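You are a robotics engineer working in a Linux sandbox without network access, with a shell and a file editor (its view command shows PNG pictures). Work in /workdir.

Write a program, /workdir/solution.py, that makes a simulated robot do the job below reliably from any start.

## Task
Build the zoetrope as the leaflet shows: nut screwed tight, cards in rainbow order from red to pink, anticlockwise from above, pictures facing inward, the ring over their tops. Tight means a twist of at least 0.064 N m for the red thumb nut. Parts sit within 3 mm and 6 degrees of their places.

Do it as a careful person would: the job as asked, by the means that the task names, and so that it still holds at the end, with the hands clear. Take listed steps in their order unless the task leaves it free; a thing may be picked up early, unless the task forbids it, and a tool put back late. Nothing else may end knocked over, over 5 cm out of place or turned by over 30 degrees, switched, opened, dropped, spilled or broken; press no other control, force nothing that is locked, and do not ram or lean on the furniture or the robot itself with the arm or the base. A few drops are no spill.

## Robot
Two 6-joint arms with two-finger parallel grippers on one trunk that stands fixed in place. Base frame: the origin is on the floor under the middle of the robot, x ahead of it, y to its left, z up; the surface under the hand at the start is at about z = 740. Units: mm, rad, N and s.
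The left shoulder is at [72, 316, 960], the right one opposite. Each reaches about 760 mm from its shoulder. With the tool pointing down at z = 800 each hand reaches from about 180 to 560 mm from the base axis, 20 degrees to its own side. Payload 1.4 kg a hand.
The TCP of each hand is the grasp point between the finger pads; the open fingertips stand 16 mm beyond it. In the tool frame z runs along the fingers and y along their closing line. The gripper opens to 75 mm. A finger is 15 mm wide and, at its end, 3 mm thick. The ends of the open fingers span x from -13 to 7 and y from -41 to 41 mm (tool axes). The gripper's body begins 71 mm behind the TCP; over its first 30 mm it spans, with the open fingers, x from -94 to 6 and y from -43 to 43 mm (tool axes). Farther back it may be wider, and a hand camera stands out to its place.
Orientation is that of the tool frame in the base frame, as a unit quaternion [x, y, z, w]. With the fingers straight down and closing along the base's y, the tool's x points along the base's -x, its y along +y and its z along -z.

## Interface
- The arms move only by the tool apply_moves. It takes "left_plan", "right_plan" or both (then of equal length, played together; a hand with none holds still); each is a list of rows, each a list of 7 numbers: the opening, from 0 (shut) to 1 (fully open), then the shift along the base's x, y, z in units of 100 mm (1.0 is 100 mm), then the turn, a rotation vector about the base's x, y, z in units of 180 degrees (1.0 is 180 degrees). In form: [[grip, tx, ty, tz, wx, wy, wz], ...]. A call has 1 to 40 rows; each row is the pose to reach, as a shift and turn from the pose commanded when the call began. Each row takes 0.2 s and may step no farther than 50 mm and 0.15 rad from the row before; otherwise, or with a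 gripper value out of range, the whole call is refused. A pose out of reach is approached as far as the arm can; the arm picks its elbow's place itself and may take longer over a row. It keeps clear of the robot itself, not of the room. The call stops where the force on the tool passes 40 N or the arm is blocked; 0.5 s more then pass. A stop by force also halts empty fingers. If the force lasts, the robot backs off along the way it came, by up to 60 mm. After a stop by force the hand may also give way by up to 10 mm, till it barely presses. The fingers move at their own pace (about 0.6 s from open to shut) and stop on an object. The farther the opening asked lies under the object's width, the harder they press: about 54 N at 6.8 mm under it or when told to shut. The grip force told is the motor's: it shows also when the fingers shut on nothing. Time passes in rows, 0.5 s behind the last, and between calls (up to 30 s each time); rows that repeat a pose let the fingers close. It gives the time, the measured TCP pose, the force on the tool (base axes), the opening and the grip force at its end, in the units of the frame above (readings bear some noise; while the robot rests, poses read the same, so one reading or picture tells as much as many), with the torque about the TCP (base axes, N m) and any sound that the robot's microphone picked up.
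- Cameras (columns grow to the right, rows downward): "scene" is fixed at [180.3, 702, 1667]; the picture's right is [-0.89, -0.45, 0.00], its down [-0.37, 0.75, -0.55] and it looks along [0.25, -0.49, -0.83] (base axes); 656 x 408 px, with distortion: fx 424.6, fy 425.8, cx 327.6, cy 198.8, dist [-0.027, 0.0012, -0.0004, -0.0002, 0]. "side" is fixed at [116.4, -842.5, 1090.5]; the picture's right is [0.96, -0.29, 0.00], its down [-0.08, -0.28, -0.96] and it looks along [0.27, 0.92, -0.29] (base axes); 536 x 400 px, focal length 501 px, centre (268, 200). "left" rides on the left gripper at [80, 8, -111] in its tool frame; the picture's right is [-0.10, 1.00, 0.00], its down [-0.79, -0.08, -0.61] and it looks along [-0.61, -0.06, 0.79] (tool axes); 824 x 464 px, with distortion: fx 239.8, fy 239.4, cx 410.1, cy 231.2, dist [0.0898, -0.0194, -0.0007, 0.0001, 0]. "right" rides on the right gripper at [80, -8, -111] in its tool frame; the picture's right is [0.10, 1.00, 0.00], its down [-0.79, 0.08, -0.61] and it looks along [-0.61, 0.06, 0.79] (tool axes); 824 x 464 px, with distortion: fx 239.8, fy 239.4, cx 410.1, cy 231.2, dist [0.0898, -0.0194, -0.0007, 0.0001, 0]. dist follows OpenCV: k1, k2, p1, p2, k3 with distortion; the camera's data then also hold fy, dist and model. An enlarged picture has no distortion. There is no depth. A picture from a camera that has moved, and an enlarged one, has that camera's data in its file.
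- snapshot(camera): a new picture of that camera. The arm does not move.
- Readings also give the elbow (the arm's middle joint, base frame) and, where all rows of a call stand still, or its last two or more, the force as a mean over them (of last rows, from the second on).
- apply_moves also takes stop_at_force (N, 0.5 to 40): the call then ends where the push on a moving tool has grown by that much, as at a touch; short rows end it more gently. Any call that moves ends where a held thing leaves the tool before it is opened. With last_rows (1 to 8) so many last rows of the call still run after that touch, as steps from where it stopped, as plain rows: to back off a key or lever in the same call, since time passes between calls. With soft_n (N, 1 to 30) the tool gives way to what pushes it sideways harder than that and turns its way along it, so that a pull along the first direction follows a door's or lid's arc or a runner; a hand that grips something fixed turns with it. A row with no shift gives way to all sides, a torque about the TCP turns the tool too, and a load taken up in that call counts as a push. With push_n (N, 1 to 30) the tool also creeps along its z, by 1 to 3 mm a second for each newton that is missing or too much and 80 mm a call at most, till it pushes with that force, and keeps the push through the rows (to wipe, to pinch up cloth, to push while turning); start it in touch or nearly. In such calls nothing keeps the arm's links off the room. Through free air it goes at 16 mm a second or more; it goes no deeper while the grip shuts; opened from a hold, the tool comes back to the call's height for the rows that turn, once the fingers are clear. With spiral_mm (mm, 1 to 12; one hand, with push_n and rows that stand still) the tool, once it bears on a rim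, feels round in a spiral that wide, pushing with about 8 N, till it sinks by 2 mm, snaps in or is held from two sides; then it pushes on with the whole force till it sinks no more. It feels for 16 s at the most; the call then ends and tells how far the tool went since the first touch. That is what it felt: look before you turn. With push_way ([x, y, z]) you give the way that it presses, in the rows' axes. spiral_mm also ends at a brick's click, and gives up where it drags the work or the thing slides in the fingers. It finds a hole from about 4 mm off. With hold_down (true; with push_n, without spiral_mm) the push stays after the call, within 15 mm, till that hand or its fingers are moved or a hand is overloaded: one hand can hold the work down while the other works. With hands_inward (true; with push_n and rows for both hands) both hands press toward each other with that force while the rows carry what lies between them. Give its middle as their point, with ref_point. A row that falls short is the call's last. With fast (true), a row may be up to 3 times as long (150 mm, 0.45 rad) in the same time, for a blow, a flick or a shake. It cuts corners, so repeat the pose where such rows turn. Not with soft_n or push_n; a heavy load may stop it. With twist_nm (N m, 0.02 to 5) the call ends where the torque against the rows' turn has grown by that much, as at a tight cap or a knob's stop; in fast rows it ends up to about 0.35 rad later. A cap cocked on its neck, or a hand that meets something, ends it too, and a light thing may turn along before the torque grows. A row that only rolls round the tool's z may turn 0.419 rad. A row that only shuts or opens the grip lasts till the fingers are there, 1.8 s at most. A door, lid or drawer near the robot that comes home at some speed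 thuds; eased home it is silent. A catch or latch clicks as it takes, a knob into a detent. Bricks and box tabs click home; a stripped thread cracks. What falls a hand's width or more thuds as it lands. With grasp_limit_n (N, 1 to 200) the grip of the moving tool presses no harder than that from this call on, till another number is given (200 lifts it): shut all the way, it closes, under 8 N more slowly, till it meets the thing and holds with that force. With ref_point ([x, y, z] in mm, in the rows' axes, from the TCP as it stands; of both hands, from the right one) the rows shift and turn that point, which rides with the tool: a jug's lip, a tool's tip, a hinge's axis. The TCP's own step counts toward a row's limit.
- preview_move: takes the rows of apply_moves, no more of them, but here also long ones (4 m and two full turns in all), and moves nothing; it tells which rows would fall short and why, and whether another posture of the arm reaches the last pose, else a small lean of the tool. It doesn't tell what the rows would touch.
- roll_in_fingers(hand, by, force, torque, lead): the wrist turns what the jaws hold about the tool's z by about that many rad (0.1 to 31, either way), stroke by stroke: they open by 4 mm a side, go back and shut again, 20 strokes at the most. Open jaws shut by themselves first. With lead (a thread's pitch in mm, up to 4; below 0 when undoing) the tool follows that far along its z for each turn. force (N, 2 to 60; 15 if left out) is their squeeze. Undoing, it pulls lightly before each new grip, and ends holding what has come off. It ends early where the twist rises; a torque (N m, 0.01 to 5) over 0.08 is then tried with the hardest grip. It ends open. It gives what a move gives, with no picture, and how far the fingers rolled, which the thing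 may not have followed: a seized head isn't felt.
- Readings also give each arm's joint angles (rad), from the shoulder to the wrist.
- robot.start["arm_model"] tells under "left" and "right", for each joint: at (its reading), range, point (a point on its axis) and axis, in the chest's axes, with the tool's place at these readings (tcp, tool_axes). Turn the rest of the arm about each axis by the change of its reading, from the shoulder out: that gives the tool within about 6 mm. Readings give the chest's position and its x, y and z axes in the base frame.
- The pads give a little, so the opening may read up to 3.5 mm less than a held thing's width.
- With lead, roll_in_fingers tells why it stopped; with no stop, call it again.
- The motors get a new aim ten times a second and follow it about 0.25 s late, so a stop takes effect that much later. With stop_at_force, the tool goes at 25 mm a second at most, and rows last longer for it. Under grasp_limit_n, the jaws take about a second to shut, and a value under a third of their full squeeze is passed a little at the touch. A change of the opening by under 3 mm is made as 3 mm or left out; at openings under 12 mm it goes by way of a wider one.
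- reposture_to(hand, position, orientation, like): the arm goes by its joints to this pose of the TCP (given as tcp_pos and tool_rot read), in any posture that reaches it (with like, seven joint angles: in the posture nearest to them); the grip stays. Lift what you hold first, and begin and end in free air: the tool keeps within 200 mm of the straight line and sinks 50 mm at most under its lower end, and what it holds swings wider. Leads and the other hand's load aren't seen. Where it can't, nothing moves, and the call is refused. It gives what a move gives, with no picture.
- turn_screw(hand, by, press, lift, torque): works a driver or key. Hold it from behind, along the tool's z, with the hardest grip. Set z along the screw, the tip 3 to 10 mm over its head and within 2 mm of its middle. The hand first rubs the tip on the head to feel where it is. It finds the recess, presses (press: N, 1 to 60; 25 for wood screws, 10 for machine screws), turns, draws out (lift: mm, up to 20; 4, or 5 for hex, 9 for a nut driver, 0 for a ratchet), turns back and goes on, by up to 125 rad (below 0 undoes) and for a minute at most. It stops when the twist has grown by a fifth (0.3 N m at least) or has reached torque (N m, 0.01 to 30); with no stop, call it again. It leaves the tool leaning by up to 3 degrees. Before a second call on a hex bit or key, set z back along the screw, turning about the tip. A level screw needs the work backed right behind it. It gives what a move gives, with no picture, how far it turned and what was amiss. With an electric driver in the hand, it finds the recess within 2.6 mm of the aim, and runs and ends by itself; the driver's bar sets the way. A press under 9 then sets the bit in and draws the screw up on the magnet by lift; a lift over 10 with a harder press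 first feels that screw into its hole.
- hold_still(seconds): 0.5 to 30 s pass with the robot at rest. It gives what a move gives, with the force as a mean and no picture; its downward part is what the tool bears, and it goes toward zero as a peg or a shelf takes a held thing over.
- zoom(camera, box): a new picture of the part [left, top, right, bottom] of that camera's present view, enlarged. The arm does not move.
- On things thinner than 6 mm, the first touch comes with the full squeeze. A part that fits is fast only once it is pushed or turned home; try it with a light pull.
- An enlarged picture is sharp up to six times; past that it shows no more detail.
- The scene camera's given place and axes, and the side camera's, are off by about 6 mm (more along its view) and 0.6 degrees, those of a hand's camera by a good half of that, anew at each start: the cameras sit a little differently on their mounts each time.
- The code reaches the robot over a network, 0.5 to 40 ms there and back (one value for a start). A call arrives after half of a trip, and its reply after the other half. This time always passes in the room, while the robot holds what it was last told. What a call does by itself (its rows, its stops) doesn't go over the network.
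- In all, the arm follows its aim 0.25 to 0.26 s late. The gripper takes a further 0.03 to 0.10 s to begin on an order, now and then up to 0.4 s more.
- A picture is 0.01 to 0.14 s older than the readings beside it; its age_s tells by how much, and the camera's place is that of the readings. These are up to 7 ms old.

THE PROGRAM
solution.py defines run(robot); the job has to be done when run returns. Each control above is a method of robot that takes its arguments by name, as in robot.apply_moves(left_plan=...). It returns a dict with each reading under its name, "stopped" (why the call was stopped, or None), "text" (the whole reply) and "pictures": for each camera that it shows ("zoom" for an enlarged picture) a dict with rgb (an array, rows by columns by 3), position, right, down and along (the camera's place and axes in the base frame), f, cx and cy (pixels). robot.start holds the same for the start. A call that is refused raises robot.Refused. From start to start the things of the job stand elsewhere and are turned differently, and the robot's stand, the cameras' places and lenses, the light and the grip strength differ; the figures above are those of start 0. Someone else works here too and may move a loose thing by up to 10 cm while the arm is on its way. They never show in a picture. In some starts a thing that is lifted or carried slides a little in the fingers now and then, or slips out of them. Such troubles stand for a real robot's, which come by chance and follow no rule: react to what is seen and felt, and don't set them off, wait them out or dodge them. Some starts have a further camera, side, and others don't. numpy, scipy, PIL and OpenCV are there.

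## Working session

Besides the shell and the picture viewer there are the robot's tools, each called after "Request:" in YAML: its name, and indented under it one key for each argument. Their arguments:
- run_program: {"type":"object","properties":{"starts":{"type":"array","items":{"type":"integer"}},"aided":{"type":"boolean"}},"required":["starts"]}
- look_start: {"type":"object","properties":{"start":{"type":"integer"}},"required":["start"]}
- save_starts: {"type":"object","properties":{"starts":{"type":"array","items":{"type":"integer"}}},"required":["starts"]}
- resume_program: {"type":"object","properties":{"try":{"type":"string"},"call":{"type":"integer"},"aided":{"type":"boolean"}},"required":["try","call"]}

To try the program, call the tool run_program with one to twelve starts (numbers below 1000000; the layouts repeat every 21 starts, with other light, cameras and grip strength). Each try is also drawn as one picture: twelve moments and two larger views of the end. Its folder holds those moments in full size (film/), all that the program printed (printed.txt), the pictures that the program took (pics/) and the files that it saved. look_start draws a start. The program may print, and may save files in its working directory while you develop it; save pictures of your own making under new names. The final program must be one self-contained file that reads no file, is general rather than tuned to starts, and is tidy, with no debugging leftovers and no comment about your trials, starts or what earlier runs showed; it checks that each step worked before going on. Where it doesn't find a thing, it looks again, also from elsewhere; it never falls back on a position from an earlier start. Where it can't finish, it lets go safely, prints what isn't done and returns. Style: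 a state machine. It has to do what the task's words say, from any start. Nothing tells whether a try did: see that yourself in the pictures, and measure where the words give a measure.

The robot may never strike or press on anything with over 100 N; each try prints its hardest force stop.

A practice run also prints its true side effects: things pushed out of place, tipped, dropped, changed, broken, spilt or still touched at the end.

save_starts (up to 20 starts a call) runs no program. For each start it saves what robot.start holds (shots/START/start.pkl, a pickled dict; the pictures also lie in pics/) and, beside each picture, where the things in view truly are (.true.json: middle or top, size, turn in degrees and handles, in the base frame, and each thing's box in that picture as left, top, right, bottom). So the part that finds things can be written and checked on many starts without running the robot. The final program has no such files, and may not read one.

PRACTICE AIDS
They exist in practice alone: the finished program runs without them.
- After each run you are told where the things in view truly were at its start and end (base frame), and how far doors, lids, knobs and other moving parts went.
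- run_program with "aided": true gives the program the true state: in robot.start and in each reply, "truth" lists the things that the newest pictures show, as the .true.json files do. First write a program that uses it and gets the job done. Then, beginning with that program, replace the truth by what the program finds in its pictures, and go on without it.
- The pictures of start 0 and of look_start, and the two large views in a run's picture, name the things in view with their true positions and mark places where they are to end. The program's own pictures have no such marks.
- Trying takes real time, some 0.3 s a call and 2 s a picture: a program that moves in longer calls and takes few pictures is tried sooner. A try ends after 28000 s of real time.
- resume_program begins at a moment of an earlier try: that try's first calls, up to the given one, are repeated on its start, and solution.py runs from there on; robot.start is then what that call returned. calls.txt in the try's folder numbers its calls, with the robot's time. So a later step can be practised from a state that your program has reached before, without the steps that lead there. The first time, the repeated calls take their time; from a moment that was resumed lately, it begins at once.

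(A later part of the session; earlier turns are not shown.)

```bash
cd /workdir && cat src/50_bench.py src/55_hands.py
```

```text
# ---------------------------------------------------------------- moving and looking among the things

# Views of the survey: bearing from the arm's base toward its own side, radius, height, tilt, roll.
SURVEY = {
    "left": [(28, 360, 1000, 5, 0), (12, 450, 930, 0, -90), (0, 450, 950, 10, 0), (0, 330, 1000, 0, 0),
             (-30, 400, 925, 0, 85), (-28, 450, 950, 10, 20), (-38, 330, 990, 0, 0), (-48, 430, 930, 0, -40),
             (-22, 440, 925, 0, -80)],
    "right": [(5, 330, 1000, 0, 0), (-5, 440, 925, 0, 85), (-12, 450, 950, 10, 0), (-32, 330, 990, 0, 0),
              (-42, 470, 950, 15, -10), (-48, 430, 930, 0, -40), (-22, 440, 925, 0, -80)],
}
WELL_SEEN = 0.5


def outlines_of(thing):
    return card_outlines(card_change(thing.colour)) if thing.colour else thing.kind.outlines


class Bench:
    """The things on the table, ways for the hands among them, and looks at them."""

    def __init__(self, arms):
        self.arms, self.things = arms, []

    def named(self, name):
        return [thing for thing in self.things if thing.name == name]

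    def nearest_arms(self, point):
        return sorted(self.arms, key=lambda arm: arm.distance(point))

    def obstacles(self, skip=()):
        skip = [*skip, *(arm.load for arm in self.arms)]
        return np.vstack([np.zeros((1, 3))] + [thing.surface for thing in self.things if thing not in skip])

    # -- ways

    @staticmethod
    def gap(solids, pose, obstacles):
        """Least distance of solids that ride on a pose from the obstacles."""
        near = carry(inverse(pose), obstacles[np.linalg.norm(obstacles - pose[:3, 3], axis=1) < 280])
        return min(solid.distance(near).min(initial=100.0) for solid in solids)

    @staticmethod
    def headroom(solids, pose):
        return min(carry(pose, solid.corners)[:, 2].min() for solid in solids) - TABLE

    def travel(self, arm, goal, grip=None):
        """Takes the hand and its load to a pose by the lowest way that is clear."""
        end = arm.solve(goal)
        if end is None:
            raise Trouble(f"the {arm.name} arm cannot reach its next pose")
        self.park(self.arms[1 - self.arms.index(arm)])
        solids, obstacles = list(hand_solids(round(max(arm.opening, grip or 0)))), self.obstacles()
        if arm.load:
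            solids += [Hull(carry(arm.hold, solid.corners)) for solid in arm.load.kind.solids]

        def room(pose):
            return min(self.gap(solids, pose, obstacles), self.headroom(solids, pose) - 12)

        ends = [(pose[:3, 3], room(pose) - 2) for pose in (arm.aimed, goal)]

        def slack(stations):
            poses = [arm.tool(joints) for joints in arm.through(stations, 14)]
            return min((room(pose) - min(18, *(gap + 0.15 * apart(pose[:3, 3], at) for at, gap in ends))
                        for pose in poses), default=0)

        ways = []
        for lift in (0, 25, 50, 80, 110, 140, 180, 220, 260):
            stations = [arm.above(joints, min(arm.aimed[2, 3], goal[2, 3]) + lift) for joints in (arm.aim, end)] + [end]
            ways.append((slack(stations), stations))
            if ways[-1][0] >= 0:
                break
        least, stations = max(ways, key=lambda way: way[0])
        if least < -8:
            raise Trouble(f"the {arm.name} hand has no clear way")
        arm.parked, arm.way_out = False, None
        arm.play(arm.through(stations) or [arm.aim], grip)

    def park(self, arm):
        if not arm.parked:
            goal = arm.drawn_in(arm.polar(arm.side * 45 * DEG, 300, 990))
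            arm.play(arm.through([arm.above(arm.aim, 990), goal]) or [arm.aim])
            arm.parked, arm.way_out = True, None

    def view(self, arm, bearing, radius, z, tilt=0.0, roll=0.0):
        """A picture from high up."""
        self.travel(arm, arm.tool(arm.drawn_in(arm.polar(bearing, radius, z, tilt, roll))), FULL_OPENING)
        return arm.snapshot()

    # -- the survey

    def survey(self, aside):
        """Calibrates the arms and finds all things, with the views turned by an angle."""
        pictures = []
        for arm in self.arms:
            for bearing, radius, z, tilt, roll in SURVEY[arm.name]:
                pictures.append(self.view(arm, arm.side * bearing * DEG + aside, radius, z, tilt * DEG,
                                          arm.side * roll * DEG))
                if len(pictures) % 3 == 1 and not arm.camera_shift.any():
                    calibrate_fingers(arm, arm.close_up(carry(arm.pose, box_corners((-20, 8), (-62, 62), (-45, 28)))))
        for picture in pictures:
            picture.locate()
        self.things = calibrate(self.arms, pictures)
        missing = [name for name, count in {**ROUND_PARTS, "rack": 2}.items() if len(self.named(name)) < count]
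        if missing:
            raise Trouble("not found: " + ", ".join(missing))
        for rack in self.named("rack"):
            arm = self.nearest_arms(rack.place)[0]
            pictures.append(self.view(arm, arm.bearing(rack.place) + aside, arm.distance(rack.place) - 70, 930, 12 * DEG))
            for along in RACK_SLOTS:
                self.things.append(Thing("card", np.eye(4)))
                self.things[-1].join(rack, frame((along, 0, RACK_FLOOR)))
        name_cards(self.named("card"), pictures, self.things)

    # -- looks

    def close_up(self, arm, thing, border=14.0):
        """An enlarged picture of a thing, without what the others hide."""
        if arm.load:
            arm.load.pose = arm.pose @ arm.hold
        middle = thing.surface.mean(0)
        spokes = thing.surface - middle
        spokes *= 1 + border / np.linalg.norm(spokes, axis=1, keepdims=True)
        return arm.close_up(middle + spokes).screened_by(self.things, thing)

    def look(self, arm, thing, reach=8.0):
        """Corrects the pose of a thing, and of all that it stands with. Tells whether it was there."""
        picture = self.close_up(arm, thing, reach + 6)
        spread = (reach, reach, 2.0, 0.005, 0.005, 0.03 if thing.name == "rack" else 1e-4)
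        fit = Fit(picture, level(thing.pose), thing.kind.outlines, spread, reach)
        if thing.name == "turntable" and len(thing.group) > 1 and fit.share > 0.3:
            fit = self.fit_slots(picture, thing, fit)
        if fit.share > WELL_SEEN:
            thing.move_to(fit.pose)
        return fit.share > WELL_SEEN

    def fit_slots(self, picture, turntable, rim):
        """Refines the fit of the mounted turntable on its empty slots."""
        cards = [thing for thing in turntable.group if thing.name == "card"]
        empty = [index for index in range(8) if all(apart(carry(turntable.pose @ slot_pose(index), UP), card.place) > 20
                                                    for card in cards)]
        if not empty:
            return rim
        middles = np.vstack([carry(slot_pose(index), np.outer(np.linspace(-22, 22, 12), (1, 0, 0))) for index in empty])

        def brightness(yaw):
            colours, shown = picture.colours(carry(rim.pose @ upright(0, 0, 0, yaw), middles))
            return colours[shown].mean() if shown.sum() > 2 else np.inf

        yaw = min(np.arange(-4, 4.1, 0.5) * DEG if cards else np.arange(-22, 23) * DEG, key=brightness)
        slots = Fit(picture, rim.pose @ upright(0, 0, 0, yaw), slot_outlines(empty), (1.5, 1.5, 1.5, 0.008, 0.008, 0.03), 2)
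        return slots if slots.share > WELL_SEEN else rim

    def look_at_card(self, arm, card, spread):
        """Corrects the pose of a standing card alone. Tells whether it was there."""
        fit = Fit(self.close_up(arm, card), card.pose, outlines_of(card), spread, 5, pivot=7 * UP)
        if fit.share > WELL_SEEN:
            card.pose = fit.pose
        return fit.share > WELL_SEEN

    def look_at_load(self, arm):
        """Measures how the load sits in the fingers."""
        thing = arm.load
        if thing.colour:
            spread, reach, pivot = (3, 0.4, 1e-3, 0.01, 0.015, 0.003), 4, 75 * UP
        else:
            spread, reach, pivot = (3, 3, 3, 0.02, 0.02, 1e-4), 4, thing.kind.floor * UP
        picture = self.close_up(arm, thing, 10.0)
        fit = Fit(picture, picture.tool @ arm.hold, outlines_of(thing), spread, reach, 0.005, pivot=pivot)
        if fit.share < WELL_SEEN:
            raise Trouble(f"the {thing.label} does not sit well in the fingers")
        arm.hold = inverse(picture.tool) @ fit.pose

    def find_again(self, thing):
        """Looks for a thing that is not where it was, from ever other places."""
        for bearing, short, z in ((0, 90, 960), (14, 140, 980), (-14, 140, 980), (0, 0, 960), (35, 90, 980),
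                                  (-35, 90, 980)):
            for arm in [arm for arm in self.nearest_arms(thing.place) if not arm.load][:1]:
                radius = np.clip(arm.distance(thing.place) - short, 230, 500)
                if self.find_in(self.view(arm, arm.bearing(thing.place) + bearing * DEG, radius, z, 12 * DEG), thing):
                    return
        raise Trouble(f"the {thing.label} is not to be seen")

    def find_in(self, picture, thing):
        """Seeks a thing in a wide picture. Tells whether it was found."""
        height = thing.place[2] if thing is not thing.group[0] else TABLE
        chart = Chart(picture, height - TABLE)
        if thing.name == "rack":
            guesses = [upright(*rack.place, heading(thing.pose[:3, 0]) + wrap(
                heading(rack.pose[:3, 0]) - heading(thing.pose[:3, 0]), math.pi))
                for rack in find_racks([chart], self.named("stand")[0])]
        else:
            guesses = [upright(*place[:2], height, heading(thing.pose[:3, 0]))
                       for place, _ in chart.find(thing.kind, 0.2) + chart.find(thing.kind, 0.3, False)]
        twins = [other for other in self.named(thing.name) if other is not thing]
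        before = thing.pose
        for guess in sorted(guesses, key=lambda pose: apart(pose[:3, 3], thing.place)):
            if all(apart(guess[:3, 3], twin.place) > 20 for twin in twins):
                thing.move_to(guess)
                if self.look(picture.arm, thing, 12.0):
                    return True
        thing.move_to(before)
        return False
# ---------------------------------------------------------------- taking, setting down and dragging

ALL_TILTS = (0, 10, 20, 30, 38, 44)
SWIVELS = (0, 20, -20, 40, -40, 60, -60, 80, -80, 100, -100)
# Where the fingertips press to drag a thing: how far from its middle toward the arm, and how high.
DRAG_SPOTS = {"rack": (12, 18), "turntable": (50, 18), "ring": (69, 16), "stand": (54, 15.5), "collar": (-1, 12),
              "nut": (-1, 14)}
DRAG_PRESS, DRAG_PULL = 6.0, 3.0


def pinch(point, facing, tilt):
    """The tool pose whose pads close on an upright line, with the fingertips down at a point of it."""
    rotation = tool_axes(facing, tilt)
    middle = rotation @ (PAD_X, 0, TIP - 6)
    lowest = (box_corners((-7.1, 5.5), (0,), (TIP,)) @ rotation.T)[:, 2].min()
    return frame(point - np.array([middle[0], middle[1], lowest]), rotation)


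def grasps(arm, thing, pose, tilts):
    """Tool poses that take a thing standing at a pose, the plainest first."""
    point, bearing = carry(pose, thing.kind.floor * UP), arm.bearing(pose[:3, 3])
    if thing.name == "card":
        return [pinch(point, heading(pose[:3, 0]) + back, tilt * DEG) for tilt in tilts for back in (0, math.pi)]
    options = sorted(itertools.product(tilts, SWIVELS), key=lambda option: option[0] + abs(option[1]) / 5)
    if thing.name == "ring":
        return [pinch(carry(upright(*point, bearing + swivel * DEG), (-5.5, side * 69, 0)), bearing + swivel * DEG, tilt * DEG)
                for tilt, swivel in options for side in (-1, 1)]
    return [pinch(point, bearing + swivel * DEG, tilt * DEG) for tilt, swivel in options]


def backed(tool, thing):
    """A grasp drawn back along the fingers until they are well over the thing."""
    return tool @ frame(-max(28.0, thing.kind.height - thing.kind.floor + 16) / -tool[2, 2] * UP)


def span(thing):
    """The opening with which the fingers go round a thing."""
    return thing.kind.width + 18


class Hands(Bench):
    """What the hands do with the things."""

    # -- choosing

    def workable(self, arm, poses, opening, obstacles):
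        """Whether the hand reaches these poses and is clear of everything. An empty hand plans with more to spare."""
        reach, roll, headroom, gap = (2, 1 * DEG, -3, 1) if arm.load else (9, 6 * DEG, 2, 5)
        solids, joints = hand_solids(round(opening)), None
        for pose in poses:
            outward = (pose[:3, 3] - arm.base) * (1, 1, 0) / arm.distance(pose[:3, 3])
            joints = arm.solve(shifted(pose, reach * outward), joints)
            if joints is None or abs(joints[5]) > arm.limits[5, 1] - roll:
                return False
        return all(self.headroom(solids, pose) > headroom and self.gap(solids, pose, obstacles) > gap for pose in poses)

    def holds(self, arm, thing, pose, tilts, obstacles):
        """The workable ways to hold a thing that stands at a pose, as its pose in the tool."""
        if arm.distance(pose[:3, 3]) < 680 + thing.kind.inner:
            for tool in grasps(arm, thing, pose, tilts):
                if self.workable(arm, (tool, raised(tool, 25), backed(tool, thing)), span(thing), obstacles):
                    yield inverse(tool) @ pose

    def setting(self, arm, thing, hold, place, lift, obstacles):
        """A pose at a place in which the arm can set down a round thing from a height, or None."""
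        facing = heading(-inverse(hold)[:3, 0])
        for swivel in SWIVELS:
            pose = upright(*place, arm.bearing(place) + swivel * DEG - facing)
            tool = pose @ inverse(hold)
            if self.workable(arm, (raised(tool, lift), tool), span(thing), obstacles):
                return pose
        return None

    def transfer(self, thing, start, place, lift, tilts, around_start, around_place, arms=None):
        """An arm and a hold that take a round thing from a pose to a place, or None."""
        for arm in arms or self.nearest_arms(start[:3, 3]):
            failed = []
            for hold in self.holds(arm, thing, start, tilts, around_start):
                alike = np.r_[hold[:3, 2], hold[1, 3] / 100]
                if all(np.linalg.norm(alike - other) > 0.05 for other in failed):
                    if self.setting(arm, thing, hold, place, lift, around_place) is not None:
                        return arm, hold
                    failed.append(alike)
        return None

    def free(self, thing, pose, obstacles, margin):
        """Whether a thing at a pose keeps a margin from the obstacles."""
        if thing.name == "rack":
            return self.gap([block(*RACK_SIZE[:2], 95)], pose, obstacles) > margin
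        return np.linalg.norm(obstacles[:, :2] - pose[:2, 3], axis=1).min() > thing.kind.outer + margin

    # -- doing

    def close_on(self, arm, thing, hold, squeeze=200):
        """Goes to a thing, looks at it and shuts the fingers on it."""
        self.travel(arm, backed(thing.pose @ inverse(hold), thing), span(thing) + 8)
        if thing.colour:
            there = self.look_at_card(arm, thing, (4, 4, 1.2, 0.04, 0.008, 0.025))
        else:
            there = self.look(arm, thing)
        if not there:
            self.find_again(next(t for t in thing.group if t.name in ("rack", "turntable")) if thing.colour else thing)
            raise Trouble(f"the {thing.label} was not where it had been")
        tool = level(thing.pose) @ inverse(hold)
        tool[:3, 3] = (thing.pose @ inverse(hold))[:3, 3]
        arm.way_out, arm.grip = backed(tool, thing), span(thing)
        arm.steer(arm.way_out)
        arm.steer(tool)
        if arm.held_up > 6:
            raise Trouble(f"the fingers came down on something at the {thing.label}")
        arm.settle(tool)
        arm.set_grip(0, grasp_limit_n=squeeze)
        self.check_width(arm, thing)

    @staticmethod
    def check_width(arm, thing):
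        if not max(1.2, thing.kind.width - 5) < arm.opening < thing.kind.width + 3:
            raise Trouble(f"the {thing.label} is not between the fingers")

    def pick(self, arm, thing, hold):
        self.close_on(arm, thing, hold)
        thing.leave()
        arm.load, arm.hold = thing, inverse(arm.pose) @ thing.pose
        if thing.colour:
            top = carry(arm.hold, 75 * UP) * (1, 0, 1)
            arm.hold = frame(top, hold[:3, :3]) @ frame(-75 * UP)
        else:
            arm.hold[1, 3] = hold[1, 3]
        arm.way_out = raised(arm.aimed, 25)
        arm.move(arm.way_out, 6.0)
        self.check_width(arm, thing)
        self.look_at_load(arm)

    @staticmethod
    def release(arm):
        """Opens the fingers and draws them back."""
        thing, arm.load = arm.load, None
        thing.pose = level(arm.pose @ arm.hold)
        arm.way_out = backed(arm.pose, thing)
        arm.set_grip(span(thing) - 4)
        arm.move(arm.way_out)

    def put(self, arm, place):
        """Sets the load down on the table."""
        thing = arm.load
        pose = self.setting(arm, thing, arm.hold, place, 20, self.obstacles())
        if pose is None:
            raise Trouble(f"the {thing.label} cannot be set down")
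        self.travel(arm, raised(pose, 20) @ inverse(arm.hold))
        self.look_at_load(arm)
        arm.way_out = arm.aimed
        arm.steer(raised(pose, -2) @ inverse(arm.hold), 5.0)
        self.release(arm)
        thing.pose = thing.resting
        if not self.look(arm, thing):
            self.find_again(thing)

    def drag_way(self, thing, pose, shift, obstacles):
        """An arm and the tool's pose, in the thing's frame, for dragging it from a pose, or None."""
        arm = self.nearest_arms(pose[:3, 3])[0]
        facing = arm.bearing(pose[:3, 3])
        if thing.name == "rack":
            facing += wrap(heading(pose[:3, 1]) - facing, math.pi)
        inset, height = DRAG_SPOTS[thing.name]
        spot = carry(upright(*pose[:3, 3], facing), (-inset, 0, height))
        shares = np.linspace(0, 1, 2 + int(np.linalg.norm(shift) / 20))
        if all(self.free(thing, shifted(pose, share * shift), obstacles, 8) for share in shares[1:]):
            for tilt, roll in itertools.product((22, 30, 38, 46, 54, 60), (90, -90)):
                rotation = tool_axes(facing, tilt * DEG, roll * DEG)
                tool = frame(spot - rotation @ (PAD_X, 0, TIP) + 2.8 * math.sin(tilt * DEG) * UP, rotation)
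                poses = [shifted(tool, share * shift) for share in shares]
                if self.workable(arm, poses + [raised(poses[0], 22), raised(poses[-1], 22)], 8, obstacles):
                    return arm, inverse(pose) @ tool
        return None

    def drag(self, thing, shift):
        """Slides a thing over the table under the shut fingertips."""
        way = self.drag_way(thing, thing.resting, shift, self.obstacles(thing.group))
        if way is None:
            raise Trouble(f"the {thing.label} cannot be dragged")
        arm, touch = way
        self.travel(arm, raised(thing.pose @ touch, 22), 0)
        if not self.look(arm, thing):
            self.find_again(thing)
            raise Trouble(f"the {thing.label} was not where it had been")
        tool, arm.way_out = thing.pose @ touch, arm.aimed
        arm.steer(raised(tool, 3))
        arm.settle(raised(tool, 1.5), 1.5)
        count = math.ceil(np.linalg.norm(shift) / 5)
        path = arm.following(shifted(tool, share * shift) for share in np.linspace(0, 1, count + 1))
        force, ramp = DRAG_PULL * shift / np.linalg.norm(shift) - DRAG_PRESS * UP, np.linspace(0.25, 1, 4)
        arm.way_out = raised(shifted(tool, shift), 22)
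        arm.play([arm.pressing(path[0], share * force) for share in ramp] + [arm.pressing(j, force) for j in path]
                 + [arm.pressing(path[-1], share * force) for share in ramp[::-1]] + path[-1:])
        arm.move(arm.way_out)
        thing.move_to(shifted(thing.pose, shift))
        if not self.look(arm, thing):
            self.find_again(thing)
```

```bash
cd /workdir && sed -n 1,310p src/60_job.py
```

```text
# ---------------------------------------------------------------- the job

# Heights over the table at which the parts come to rest on the spindle, and tilts of the tool for mounting them.
LOWER_COLLAR_SEAT, TURNTABLE_SEAT, UPPER_COLLAR_SEAT, NUT_SEAT, RING_SEAT = 40.0, 52.0, 92.0, 104.5, 128.7
MOUNTING_TILTS = {"collar": (0, 10, 20, 30), "turntable": (20,), "nut": (0,), "ring": (0, 10, 20, 30)}
CARD_TILTS = (0, 12, 24)
CARD_TOP = TURNTABLE_SEAT + DISC_TOP - SLOT_DEPTH + CARD_SIZE[2]
CARD_ORDER = ("blue", "teal", "green", "yellow", "purple", "pink", "red", "orange")
STROKE = 104 * DEG
# Level offsets of further tries at a fit.
SEARCH = [(0, 0), (0, 0), (1.2, 0), (-1.2, 0), (0, 1.2), (0, -1.2), (2.2, 0), (-2.2, 0)]
TRIES_PER_STATE = 6


class Job:
    """The state machine. Each state does one step, checks it and names the next state."""

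    def __init__(self, robot):
        self.hands = Hands([Arm(robot, "left"), Arm(robot, "right")])
        self.state, self.troubles = "survey", 0
        self.site, self.first_slot, self.screwing_arm, self.homes = None, None, None, []

    def run(self):
        while self.state != "done":
            try:
                self.step()
            except Trouble as trouble:
                print(f"{self.state}: {trouble}")
                self.troubles += 1
                if self.troubles >= TRIES_PER_STATE:
                    return self.give_up()
        print("The zoetrope is built.")

    def step(self):
        if self.troubles:
            self.recover()
        self.state, self.troubles = getattr(self, self.state)(), 0

    def recover(self):
        """Brings the hands out of touch, and looks for what they have lost."""
        lost = []
        for arm in self.hands.arms:
            if arm.load and arm.opening < max(1.2, arm.load.kind.width - 5):
                arm.load.pose = level(arm.pose @ arm.hold, TABLE)
                lost, arm.load = lost + [arm.load], None
            if arm.way_out is not None:
                if not arm.load:
                    arm.set_grip(max(arm.grip, arm.opening + 12))
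                way_out, arm.way_out = arm.way_out, None
                arm.move(way_out, 8.0)
        for thing in lost:
            self.hands.find_again(thing)

    def give_up(self):
        print(f"Not done: the step '{self.state}' and those after it.")
        for arm in self.hands.arms:
            try:
                self.recover()
                self.hands.park(arm)
            except Trouble as trouble:
                print(f"The {arm.name} hand is not clear: {trouble}")

    # -- the things

    def part(self, name):
        return self.hands.named(name)[0]

    @property
    def stack(self):
        return self.part("stand").group

    @property
    def anchor(self):
        """The part of the stack that is best seen."""
        if not self.waiting_cards():
            return self.part("nut")
        return self.part("turntable" if self.part("turntable") in self.stack else "stand")

    def axis(self, height):
        """The point of the spindle at a height over the table."""
        return carry(self.part("stand").pose, height * UP)

    def loose(self, name):
        """The parts of a kind that are still to be mounted: one in hand first, then the nearest."""
        held = [arm.load for arm in self.hands.arms]
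        return sorted((thing for thing in self.hands.named(name) if thing not in self.stack),
                      key=lambda thing: (thing not in held, apart(thing.place, self.axis(0))))

    def holder(self, thing):
        return next((arm for arm in self.hands.arms if arm.load is thing), None)

    def look_at_stack(self, arm):
        if not self.hands.look(arm, self.anchor):
            if not self.hands.find_in(arm.snapshot(), self.anchor):
                self.hands.find_again(self.anchor)
            raise Trouble("the stand was not where it had been")

    # -- making room and bringing things within reach

    def choose_site(self):
        """A place for the stand that both arms reach and that few things are near."""
        left, right = self.hands.arms
        racks = np.vstack([rack.surface for rack in self.hands.named("rack")])
        parts = [thing for thing in self.hands.things if thing.name in MOUNTING_TILTS]

        def cost(place):
            room = np.linalg.norm(racks[:, :2] - place[:2], axis=1).min()
            gaps = [apart(place, thing.place) - thing.kind.outer for thing in parts]
            return (10 * max(0, left.distance(place) - 425) + 10 * max(0, right.distance(place) - 500)
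                    + 10 * max(0, 105 - room) + max(0, 150 - room) + sum(60 * (gap < 80) + 25 * (gap < 120) for gap in gaps)
                    + 0.2 * left.distance(place))

        return min(box_corners(range(375, 460, 5), range(-20, 160, 5), (TABLE,)), key=cost)

    def outlook(self, thing):
        """Obstacles round a part at the time when it is mounted, and those apart from the stack."""
        stand, beside = self.part("stand"), self.hands.obstacles([thing, *self.stack])
        middle = self.site if apart(stand.place, self.site) > 40 and len(self.stack) == 1 else stand.place
        shapes = [stand.kind.surface]
        if thing.name != "turntable" and not (len(self.stack) == 1 and thing is self.loose("collar")[0]):
            shapes.append(KINDS["turntable"].surface + TURNTABLE_SEAT * UP)
        if thing.name == "ring":
            shapes.append(lathe((72, 70), (72, CARD_TOP)))
        return np.vstack([beside, np.vstack(shapes) + middle]), beside, middle

    def mounting(self, thing, pose):
        """An arm and a hold that mount a part which lies at a pose, or None."""
        around, beside, middle = self.outlook(thing)
        if not self.hands.free(thing, pose, around, 10):
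            return None
        seat, lift = (RING_SEAT, 29) if thing.name == "ring" else (UPPER_COLLAR_SEAT, 36)
        arms = self.hands.nearest_arms(pose[:3, 3])
        if thing.name == "nut":
            arms = [arm for arm in arms if arm.distance(middle) < 440]
        return arms and self.hands.transfer(thing, pose, middle + seat * UP, lift, MOUNTING_TILTS[thing.name], around,
                                            beside, arms) or None

    def prepare(self, thing):
        """Brings a part to where it can be taken for mounting. Returns the arm and the hold for that."""
        for _ in range(4):
            way = self.mounting(thing, thing.resting)
            if way:
                return way
            self.bring(thing)
        raise Trouble(f"the {thing.label} cannot be made ready")

    def bring(self, thing):
        """Carries a part to a better place, or drags it nearer if no hand can take it."""
        hands, around = self.hands, self.hands.obstacles([thing])
        if not self.within_grasp(thing, thing.resting, around):
            return self.draw_near(thing, around)
        outlook = self.outlook(thing)[0]
        spots = [place for place in box_corners(range(280, 600, 15), range(-420, 320, 15), (TABLE,))
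                 if place[0] - thing.kind.outer > 315 and hands.free(thing, frame(place), outlook, 30)
                 and hands.free(thing, frame(place), around, 25) and apart(place, thing.place) > 15]
        for place in sorted(spots, key=lambda place: apart(place, thing.place)):
            outward = (place - hands.nearest_arms(place)[0].base) * (0.04, 0.04, 0)
            if self.mounting(thing, frame(place + outward)) and self.mounting(thing, frame(place)):
                way = hands.transfer(thing, thing.resting, place, 20, ALL_TILTS, around, around)
                if way:
                    hands.pick(way[0], thing, way[1])
                    return hands.put(way[0], place)
        raise Trouble(f"there is no better place for the {thing.label}")

    def within_grasp(self, thing, pose, around):
        return any(any(True for _ in self.hands.holds(arm, thing, pose, ALL_TILTS, around)) for arm in self.hands.arms)

    def draw_near(self, thing, around):
        """Drags a part by the shortest way to where a hand can take it."""
        pose = thing.resting
        homeward = self.hands.nearest_arms(thing.place)[0].bearing(thing.place) + math.pi
        for length, aside in itertools.product(range(30, 150, 20), (0, 30, -30, 60, -60, 100, -100, 140, -140, 180)):
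            shift = turn((0, 0, homeward + aside * DEG)) @ (length, 0, 0)
            if self.within_grasp(thing, shifted(pose, 0.6 * shift), around) and self.hands.drag_way(thing, pose, shift, around):
                return self.hands.drag(thing, shift)
        raise Trouble(f"the {thing.label} is out of reach")

    def fetch(self, thing):
        """Gets a part into a hand for mounting, and returns that arm."""
        if not self.holder(thing):
            arm, hold = self.prepare(thing)
            self.hands.pick(arm, thing, hold)
        return self.holder(thing)

    def set_aside(self, keep=None):
        """Sets down whatever a hand holds but `keep`, at the nearest free place."""
        for arm in self.hands.arms:
            if arm.load and arm.load is not keep:
                thing, around = arm.load, self.hands.obstacles()
                spots = box_corners(range(280, 600, 15), range(-420, 320, 15), (TABLE,))
                for place in sorted(spots, key=lambda place: apart(place, arm.pose[:3, 3])):
                    if (place[0] - thing.kind.outer > 315 and self.hands.free(thing, frame(place), around, 25)
                            and self.hands.setting(arm, thing, arm.hold, place, 20, around) is not None):
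                        self.hands.put(arm, place)
                        break
                else:
                    raise Trouble(f"there is no room to set the {thing.label} down")

    # -- states up to the nut

    def survey(self):
        self.hands.survey((0, 7, -7, 4, -4, 10)[self.troubles] * DEG)
        self.homes = [(rack, rack.place.copy()) for rack in self.hands.named("rack")]
        return "place_stand"

    def place_stand(self):
        hands, stand = self.hands, self.part("stand")
        self.set_aside(stand)
        if not self.holder(stand):
            self.site = self.choose_site()
            for thing in [thing for thing in hands.things if thing.name in MOUNTING_TILTS]:
                if apart(thing.place, self.site) < thing.kind.outer + stand.kind.outer + 16:
                    self.bring(thing)
            around = hands.obstacles([stand])
            if not self.within_grasp(stand, stand.resting, around):
                self.draw_near(stand, around)
            way = hands.transfer(stand, stand.resting, self.site, 20, ALL_TILTS, around, around)
            if not way:
                raise Trouble("no hand can carry the stand")
            hands.pick(way[0], stand, way[1])
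        hands.put(self.holder(stand), self.site)
        if apart(stand.place, self.site) > 15:
            raise Trouble("the stand is not at its site")
        return "mount_lower_collar"

    def mount_lower_collar(self):
        self.slide_on(self.loose("collar")[0], LOWER_COLLAR_SEAT)
        return "make_room"

    def make_room(self):
        """Parts that the turntable would overhang are moved before it goes on."""
        self.set_aside()
        for name in ("collar", "nut", "ring"):
            self.prepare(self.loose(name)[0])
        return "mount_turntable"

    def mount_turntable(self):
        self.slide_on(self.part("turntable"), TURNTABLE_SEAT)
        return "mount_upper_collar"

    def mount_upper_collar(self):
        self.slide_on(self.loose("collar")[0], UPPER_COLLAR_SEAT)
        return "start_nut"

    def hover(self, arm, yaw, height, offset=(0, 0)):
        """Centres the load over the spindle at a height, by looks at both."""
        for _ in range(4):
            self.hands.look_at_load(arm)
            self.look_at_stack(arm)
            pose = upright(*(self.axis(height) + (*offset, 0)), yaw)
            miss = difference(arm.pose @ arm.hold, pose)
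            if math.hypot(*miss[:2]) < 0.5 and abs(miss[2]) < 2:
                break
            arm.settle(pose @ inverse(arm.hold), 0.5)

    def slide_on(self, thing, seat):
        """Puts a collar or the turntable on the spindle and lets it down to its seat."""
        hands = self.hands
        self.set_aside(thing)
        arm = self.fetch(thing)
        pose = hands.setting(arm, thing, arm.hold, self.axis(seat), SPINDLE_TIP + 13 - seat, hands.obstacles(self.stack))
        if pose is None:
            self.set_aside()
            raise Trouble(f"the {thing.label} does not reach the spindle as it is held")
        hands.travel(arm, raised(pose, SPINDLE_TIP + 13 - seat) @ inverse(arm.hold))
        for offset in SEARCH:
            self.hover(arm, heading(pose[:3, 0]), SPINDLE_TIP + 5, offset)
            arm.way_out = raised(arm.aimed, 5)
            if self.let_down(arm, seat + 3):
                break
            arm.move(arm.way_out, 6.0)
        else:
            raise Trouble(f"the {thing.label} does not go onto the spindle")
        hands.release(arm)
        thing.join(self.part("stand"), frame(seat * UP))
        if not self.is_seated(arm, thing):
            raise Trouble(f"the {thing.label} is not on its seat")

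    def let_down(self, arm, height):
        """Lowers the load along the spindle in growing steps. Tells whether nothing held it up."""
        free = arm.held_up
        for step in (12, 6, 12, 25, 25, 25):
            rest = (arm.pose @ arm.hold)[2, 3] - self.axis(height)[2]
            if rest > 1.5:
                arm.move_by(-min(step, rest) * UP, 4.0 if step < 20 else 8.0)
            if arm.held_up - free > 4.5:
                return rest - min(step, rest) + arm.held_up - free < 5
        return True

    def is_seated(self, arm, thing):
        """Whether a part on the spindle is seen at the height where it belongs."""
        self.look_at_stack(arm)
        if thing is self.anchor:
            return abs(self.axis(0)[2] - TABLE) < 5
        fit = Fit(self.hands.close_up(arm, thing), thing.pose, thing.kind.outlines, (0.5, 0.5, 5, 0.002, 0.002, 1e-4), 4)
        return fit.share > 0.35 and abs(fit.step[2]) < 4

    # -- the nut

    def nut_height(self, arm):
        """Height of the nut on the spindle over the table."""
        nut, stand = self.part("nut"), self.part("stand")
        self.look_at_stack(arm)
        fit = Fit(self.hands.close_up(arm, nut), nut.pose, nut_outlines, (0.3, 0.3, 6, 0.002, 0.002, 1e-4), 5, 0.006)
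        if fit.share < 0.35:
            raise Trouble("the nut is not seen on the spindle")
        height = carry(inverse(stand.pose), fit.pose[:3, 3])[2]
        nut.join(stand, frame(height * UP))
        return height
```

```bash
cd /workdir && sed -n 311,601p src/60_job.py; cat dev/main.py dev/tr.sh
```

```text
    def start_nut(self):
        """Presses the nut on the spindle's tip and turns it until the thread takes."""
        hands, nut = self.hands, self.part("nut")
        self.set_aside(nut)
        arm = self.fetch(nut)
        yaw = arm.bearing(self.axis(0)) - heading(-inverse(arm.hold)[:3, 0])
        hands.travel(arm, upright(*self.axis(SPINDLE_TIP + 13), yaw + 60 * DEG) @ inverse(arm.hold))
        for offset in SEARCH:
            self.hover(arm, yaw + 60 * DEG, SPINDLE_TIP + 3, offset)
            arm.way_out = raised(arm.aimed, 6)
            arm.move_by((self.axis(SPINDLE_TIP - 7) - (arm.pose @ arm.hold)[:3, 3])[2] * UP, 2.5)
            lead = (arm.aimed @ arm.hold)[:3, 3]
            arm.swivel(upright(*lead, yaw), arm.hold, 60 * DEG, -STROKE, 0.11)
            hands.look_at_load(arm)
            self.look_at_stack(arm)
            seen = carry(inverse(self.part("stand").pose), (arm.pose @ arm.hold)[:3, 3])
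            if seen[2] < SPINDLE_TIP - 2.8 and math.hypot(*seen[:2]) < 2:
                arm.load, self.screwing_arm = None, arm
                nut.join(self.part("stand"), frame(seen[2] * UP))
                return "tighten_nut"
            arm.move_by(12 * UP, 4.0)
        raise Trouble("the nut does not take the thread")

    def stroke(self, arm, angle):
        """Takes a new grip on the nut and turns it clockwise. Tells how much of the angle the twist cut off."""
        nut = self.part("nut")
        axis = upright(*nut.place, arm.bearing(nut.place))
        hold = inverse(pinch(nut.kind.floor * UP, 0, 0))
        arm.way_out = backed(arm.pose, nut)
        arm.set_grip(nut.kind.width + 10)
        now = wrap(heading(-arm.aimed[:3, 0]) - arm.bearing(nut.place))
        arm.swivel(axis, hold, now, STROKE, 0.4, fast=True)
        arm.set_grip(0, grasp_limit_n=15)
        self.hands.check_width(arm, nut)
        twist = {"twist_nm": 0.15} if angle > STROKE else {}
        stopped = arm.swivel(raised(axis, -3.5), hold, STROKE, STROKE - angle, 0.12, **twist)
        rest = wrap(heading(-arm.pose[:3, 0]) - arm.bearing(nut.place)) - (STROKE - angle)
        arm.way_out = backed(arm.pose, nut)
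        arm.set_grip(nut.kind.width + 10)
        return rest if stopped else 0.0

    def tighten_nut(self):
        """Screws the nut down until, twice running, it resists or turns the whole stand, and then a little farther.

        Either sign takes twice the twist that the task asks for.
        """
        arm, turntable, signs = self.screwing_arm, self.part("turntable"), 0
        if self.troubles:
            nut = self.part("nut")
            grasp = pinch(nut.place + nut.kind.floor * UP, arm.bearing(nut.place), 0)
            self.hands.travel(arm, backed(grasp, nut), span(nut))
            self.nut_height(arm)
            arm.move(pinch(nut.place + nut.kind.floor * UP, arm.bearing(nut.place), 0))
        for _ in range(24):
            yaw = heading(turntable.pose[:3, 0])
            rest = self.stroke(arm, 2 * STROKE)
            seated = self.nut_height(arm) < NUT_SEAT + 1.5
            followed = abs(wrap(yaw - heading(turntable.pose[:3, 0]), 45 * DEG)) > 4 * DEG
            signs = signs + 1 if seated and (followed or rest > (STROKE if signs else 0)) else 0
            if signs == 2:
                self.stroke(arm, 30 * DEG)
                arm.move(arm.way_out)
                self.look_at_stack(arm)
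                return "insert_card"
        raise Trouble("the nut does not come tight")

    # -- the cards

    def waiting_cards(self):
        cards = {card.colour: card for card in self.hands.named("card")}
        return [cards[colour] for colour in CARD_ORDER if cards[colour] not in self.stack]

    def mouth(self, card, spin=0.0):
        """The pose of the slot that a card belongs in, with the turntable turned on by an angle."""
        index = self.first_slot + list(RAINBOW).index(card.colour)
        return self.part("turntable").pose @ upright(0, 0, 0, spin) @ slot_pose(index)

    @staticmethod
    def card_tool(mouth, hold, along, across, height, dip):
        """The tool pose that has the card's corner on the camera's side at a place in a slot, and lowest by `dip`."""
        corner = math.copysign(CARD_SIZE[0] / 2, hold[0, 0])
        place = (corner - math.copysign(along, corner), across, height)
        return mouth @ frame(place, turn((0, math.copysign(dip, corner), 0))) @ frame((-corner, 0, 0)) @ inverse(hold)

    def serves(self, arm, hold, mouth):
        """Whether the arm can bring a card, held in this way, into a slot."""
        poses = [self.card_tool(mouth, hold, 2.5, across, 16, 6 * DEG) for across in (-35, 0)]
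        return self.hands.workable(arm, poses + [self.card_tool(mouth, hold, 0, 0, -SLOT_DEPTH, 0)], 14,
                                   self.hands.obstacles(self.stack))

    def card_holds(self, card, shift=(0, 0, 0), skip=()):
        """The ways in which a card can be held, with its rack shifted."""
        arm = self.holder(card)
        if arm:
            return [(arm, arm.hold)]
        arm, mates = self.hands.nearest_arms(card.place)[0], [t for t in card.group if t is not card]
        around = np.vstack([self.hands.obstacles([*card.group, *skip])] + [t.surface + shift for t in mates])
        return [(arm, hold) for hold in self.hands.holds(arm, card, shifted(level(card.pose), shift), CARD_TILTS, around)]

    def served_in_a_row(self, holds, spin):
        """How many of the waiting cards can go in one after the other with the turntable turned by an angle."""
        count = 0
        for card, ways in zip(self.waiting_cards(), holds):
            if not any(self.serves(arm, hold, self.mouth(card, spin)) for arm, hold in ways):
                break
            count += 1
        return count

    def insert_card(self):
        hands, card = self.hands, self.waiting_cards()[0]
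        holds = [self.card_holds(waiting) for waiting in self.waiting_cards()[:4]]
        if not holds[0]:
            return "draw_rack"
        if len(self.waiting_cards()) == len(RAINBOW):
            self.first_slot = 0
            self.first_slot = max(range(8), key=lambda index: self.served_in_a_row(holds, index * math.pi / 4))
        way = next((way for way in holds[0] if self.serves(*way, self.mouth(card))), None)
        if way is None and not self.holder(card):
            return "spin_turntable"
        arm, hold = way or holds[0][0]
        if not arm.load:
            hands.pick(arm, card, hold)
        hands.travel(arm, self.card_tool(self.mouth(card), arm.hold, 2.5, -35, 16, 6 * DEG))
        self.look_at_stack(arm)
        hands.look_at_load(arm)
        arm.way_out = self.card_tool(self.mouth(card), arm.hold, 2.5, 0, 14, 6 * DEG)
        arm.steer(arm.way_out)
        for offset in (0, 0, 0.7, -0.7, 1.4, -1.4):
            if self.enter_slot(arm, card, offset):
                break
            arm.move(arm.way_out, 5.0)
        else:
            raise Trouble(f"the {card.label} does not go into its slot")
        arm.move(self.card_tool(self.mouth(card), arm.hold, 0, 0, -SLOT_DEPTH - 5, 0), 3.0)
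        if arm.held_up > 9:
            raise Trouble(f"the {card.label} does not go down in its slot")
        arm.move_by(4 * UP)
        hands.release(arm)
        turntable = self.part("turntable")
        card.join(turntable, inverse(turntable.pose) @ self.mouth(card) @ frame(-SLOT_DEPTH * UP))
        self.check_card(arm, card)
        return "insert_card" if self.waiting_cards() else "return_racks"

    def enter_slot(self, arm, card, offset):
        """Dips a corner of the held card into its slot, then stands the card up. Tells whether it is in."""
        def corner():
            near = math.copysign(CARD_SIZE[0] / 2, arm.hold[0, 0])
            return carry(inverse(self.mouth(card)) @ arm.pose @ arm.hold, (near, 0, 0))

        for _ in range(4):
            arm.steer(self.card_tool(self.mouth(card), arm.hold, 2.5, offset, 3.5, 6 * DEG))
            self.hands.look_at_load(arm)
            self.look_at_stack(arm)
            if abs(corner()[1] - offset) < 0.4 and abs(CARD_SIZE[0] / 2 - abs(corner()[0]) - 2.5) < 1.5:
                break
        arm.move_by(-(corner()[2] + 5.5) * UP, 2.0)
        arm.move(self.card_tool(self.mouth(card), arm.hold, -1.5, 0, -5.5, 6 * DEG), 1.5)
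        arm.move(self.card_tool(self.mouth(card), arm.hold, -1, 0, -9, 0), 2.0)
        self.look_at_stack(arm)
        return corner()[2] < -4.5 and abs(corner()[1]) < 2

    def check_card(self, arm, card):
        """Sees that a card stands at the bottom of its slot."""
        self.look_at_stack(arm)
        place = card.pose
        there = self.hands.look_at_card(arm, card, (0.5, 0.5, 4, 0.03, 0.005, 0.01))
        height, card.pose = card.place[2] - place[2, 3], place
        if not there or height > 3:
            raise Trouble(f"the {card.label} does not stand in its slot")

    def spin_turntable(self):
        """Turns the turntable by a standing card so that the next slots come within reach."""
        hands, turntable = self.hands, self.part("turntable")
        holds = [self.card_holds(card) for card in self.waiting_cards()[:4]]
        spins = [(self.served_in_a_row(holds, spin), spin) for spin in np.arange(-180, 181, 15) * DEG]
        counts = [count for count, _ in spins]
        ranks = [(min(counts[max(0, i - 1):i + 2]) + count, -abs(spin), spin) for i, (count, spin) in enumerate(spins) if count]
        beside = hands.obstacles(self.stack)
        for share, (_, _, spin) in itertools.product((1, 0.5), sorted(ranks, reverse=True)):
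            for card in [thing for thing in self.stack if thing.colour]:
                for arm, hold in self.card_holds(card):
                    axis_hold = hold @ inverse(card.pose) @ turntable.pose
                    arc = [turntable.pose @ upright(0, 0, 0, angle) @ inverse(axis_hold)
                           for angle in np.linspace(0, share * spin, 8)]
                    if hands.workable(arm, arc + [backed(arc[-1], card)], 14, beside):
                        return self.spin_by(arm, card, hold, share * spin)
        raise Trouble("no card can turn the turntable")

    def spin_by(self, arm, card, hold, spin):
        turntable, seat = self.part("turntable"), inverse(self.part("turntable").pose) @ card.pose
        self.hands.travel(arm, backed(card.pose @ inverse(hold), card), span(card))
        self.look_at_stack(arm)
        self.hands.close_on(arm, card, hold, 20)
        card.pose = turntable.pose @ seat
        axis = level(turntable.pose)
        arm.way_out = None
        arm.swivel(axis, inverse(arm.aimed) @ axis, 0, spin, 0.07)
        turntable.move_to(turntable.pose @ upright(0, 0, 0, spin))
        arm.way_out = backed(arm.pose, card)
        arm.set_grip(span(card) - 4)
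        arm.move(arm.way_out)
        self.check_card(arm, card)
        return "insert_card"

    def draw_rack(self):
        """Drags the next card's rack nearer until all its cards can be taken, after the other rack if that is in the way."""
        hands, card = self.hands, self.waiting_cards()[0]
        rack = next(thing for thing in card.group if thing.name == "rack")
        other = next(thing for thing in hands.named("rack") if thing is not rack)
        homeward = hands.nearest_arms(rack.place)[0].bearing(rack.place) + math.pi
        shifts = [turn((0, 0, homeward + aside * DEG)) @ (length, 0, 0)
                  for length, aside in itertools.product(range(20, 240, 15), (0, 25, -25, 60, -60))]
        for shift in shifts:
            spare = shift * (1 - 12 / np.linalg.norm(shift))
            if not all(self.card_holds(mate, spare, other.group) for mate in rack.group if mate.colour):
                continue
            if hands.drag_way(rack, rack.resting, shift, hands.obstacles(rack.group)):
                hands.drag(rack, shift)
                return "insert_card"
            for length in range(25, 130, 20):
                aside = shift * length / np.linalg.norm(shift)
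                around = np.vstack([hands.obstacles(rack.group + other.group)]
                                   + [thing.surface + aside * (1 - 12 / length) for thing in other.group])
                if (other.place[0] + aside[0] > 340 and hands.drag_way(rack, rack.resting, shift, around)
                        and hands.drag_way(other, other.resting, aside, hands.obstacles(other.group))):
                    hands.drag(other, aside)
                    return "insert_card"
        raise Trouble(f"the {card.label} is out of reach")

    def return_racks(self):
        for rack, home in sorted(self.homes, key=lambda pair: -pair[1][0]):
            for _ in range(3):
                if apart(rack.place, home) > 25:
                    self.hands.drag(rack, (home - rack.place) * (1, 1, 0) * (1 - 8 / apart(rack.place, home)))
            if apart(rack.place, home) > 40:
                raise Trouble("a rack is not back in its place")
        return "fit_ring"

    # -- the ring

    def fit_ring(self):
        """Lowers the ring until the cards' tops are in its groove, centres it there and lets go."""
        hands, ring = self.hands, self.part("ring")
        arm = self.fetch(ring)
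        pose = hands.setting(arm, ring, arm.hold, self.axis(RING_SEAT), 29, hands.obstacles(self.stack))
        if pose is None:
            self.set_aside()
            raise Trouble("the ring does not reach the cards as it is held")
        hands.travel(arm, raised(pose, 29) @ inverse(arm.hold))
        for offset in SEARCH:
            self.hover(arm, heading(pose[:3, 0]), CARD_TOP + 5, offset)
            arm.way_out, free = raised(arm.aimed, 5), arm.held_up
            arm.move_by((RING_SEAT - CARD_TOP - 3) * UP, 3.0)
            if arm.held_up - free < 4:
                break
            arm.move(arm.way_out, 6.0)
        else:
            raise Trouble("the ring does not go over the cards")
        self.hover(arm, heading(pose[:3, 0]), RING_SEAT + 1.5)
        self.ring_miss(arm)
        arm.move_by(-2 * UP)
        self.ring_miss(arm)
        hands.release(arm)
        miss = self.ring_miss(arm)
        if math.hypot(*miss[:2]) > 1.8 or abs(miss[2]) > 4 or lean(ring.pose) > 2 * DEG:
            hands.pick(arm, ring, arm.hold)
            raise Trouble("the ring does not lie evenly on the cards")
        ring.join(self.part("stand"), frame(RING_SEAT * UP))
        return "clear_hands"

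    def ring_miss(self, arm):
        """How far the ring lies from its seat. The nut's height is taken from the ring's, which is better seen."""
        ring, nut = self.part("ring"), self.part("nut")
        self.look_at_stack(arm)
        picture = self.hands.close_up(arm, ring)
        fit = Fit(picture, ring.pose, ring_outlines, (4, 4, 4, 0.03, 0.03, 1e-4), 4)
        if fit.share < WELL_SEEN:
            raise Trouble("the ring is not seen on the cards")
        ring.pose, height = fit.pose, fit.pose[2, 3] - self.axis(RING_SEAT)[2]
        middle = Fit(picture.screened_by(self.hands.things, nut), raised(nut.pose, np.clip(height, -4, 4)), nut_outlines,
                     (4, 4, 1e-3, 1e-3, 1e-3, 1e-4), 4)
        return np.r_[ring.place[:2] - middle.pose[:2, 3], height]

    def clear_hands(self):
        for arm in self.hands.arms:
            self.hands.park(arm)
        return "done"


def run(robot):
    Job(robot).run()

# ---- development driver
import time as _time, sys as _sys
STOP_AT=None
def _instrument(robot):
    fi=Fit.__init__
    def fit(s,picture,guess,outlines,spread,reach,*a,**k):
        fi(s,picture,guess,outlines,spread,reach,*a,**k)
        who=_sys._getframe(1).f_code.co_name
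        if who=='fit': who=_sys._getframe(2).f_code.co_name
        if who in('fit_slots',): return print('   [%d] fit slots share %.2f at'%(robot.n,s.share),s.pose[:3,3],'yaw %.1f'%(heading(s.pose[:3,0])/DEG))
        print('   [%d] fit %s %s step'%(robot.n,who,getattr(outlines,'__qualname__','').split('_')[0]),s.step[:3],s.step[3:]/DEG,'share %.2f'%s.share,'at',s.pose[:3,3])
    Fit.__init__=fit
    def trace(cls,name):
        f=getattr(cls,name); n_=name
        def g(s,*a,**k):
            d=lambda x: x.label if isinstance(x,Thing) else x.name if isinstance(x,Arm) else ('tilt%.0f'%(math.acos(min(1,-x[2,2]))/DEG) if x[2,2]<0 else 'pose') if isinstance(x,np.ndarray) and x.shape==(4,4) else str(np.round(x,2)) if not isinstance(x,np.ndarray) or x.size<4 else ''
            print(' [%d t=%.0f] %s('%(robot.n,robot.t,name)+', '.join(d(x) for x in a)+')')
            r=f(s,*a,**k)
            if n_ == 'ring_miss': print('  [%d] ring_miss ->'%robot.n,r,'lag',difference(a[0].aimed,a[0].pose)[:3])
            if isinstance(r,(bool,np.bool_,float)):
                arm=[x for x in a if isinstance(x,Arm)]
                print('  [%d] %s ->'%(robot.n,name),round(float(r),2),'lag',difference(arm[0].aimed,arm[0].pose)[:3] if arm else '')
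            return r
        setattr(cls,name,g)
    for n in('pick','put','drag','find_again'): trace(Hands,n)
    for n in('hover','let_down','is_seated','nut_height','stroke','enter_slot','spin_by','bring','ring_miss'): trace(Job,n)
def run(robot):
    robot=Recorder(robot,CHECKPOINT[0] if CHECKPOINT else 0)
    _instrument(robot)
    job=thaw(CHECKPOINT[1],robot) if CHECKPOINT else Job(robot)
    step=Job.step
    def wrapped(s):
        t=_time.process_time()
        try: step(s)
        except Trouble:
            print('!! TROUBLE at call',robot.n); raise
        checkpoint(robot,s,'next: %s (cpu %.0f)'%(s.state,_time.process_time()-t))
        if s.state=='place_stand':
            for x in s.hands.things: print('   ',x.label,x.place)
        if s.state==STOP_AT: s.state='done'
    Job.step=wrapped
    try: job.run()
    except Exception:
        import traceback
        tb=traceback.format_exc(); print(' '+tb); _bi.print('CRASH', ' | '.join(l.strip() for l in tb.split('\n')[-5:] if l.strip(' ~^'))[:300])
    finally: robot.dump()
#!/bin/bash
# tr.sh RUN FROM_CALL TO_CALL : compact trace
awk -v a=$2 -v b=${3:-99999} '{ if (match($0,/\[(call )?[0-9]+/)) {s=substr($0,RSTART,RLENGTH); gsub(/[^0-9]/,"",s); if ($0 !~ /^    [a-z]/) n=s+0} if (n>=a && n<=b) print }' runs/$1/trace.txt | grep -v "^    [a-z]" | sed 's/fit //; s/step //; s/share //; s/  */ /g; s/\[ /[/g; s/ \]/]/g' | awk '/look turntable/{hold=$0; next} /fit_slots/{hold=""} {if(hold!=""){print hold; hold=""} print}' | cut -c1-140
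```

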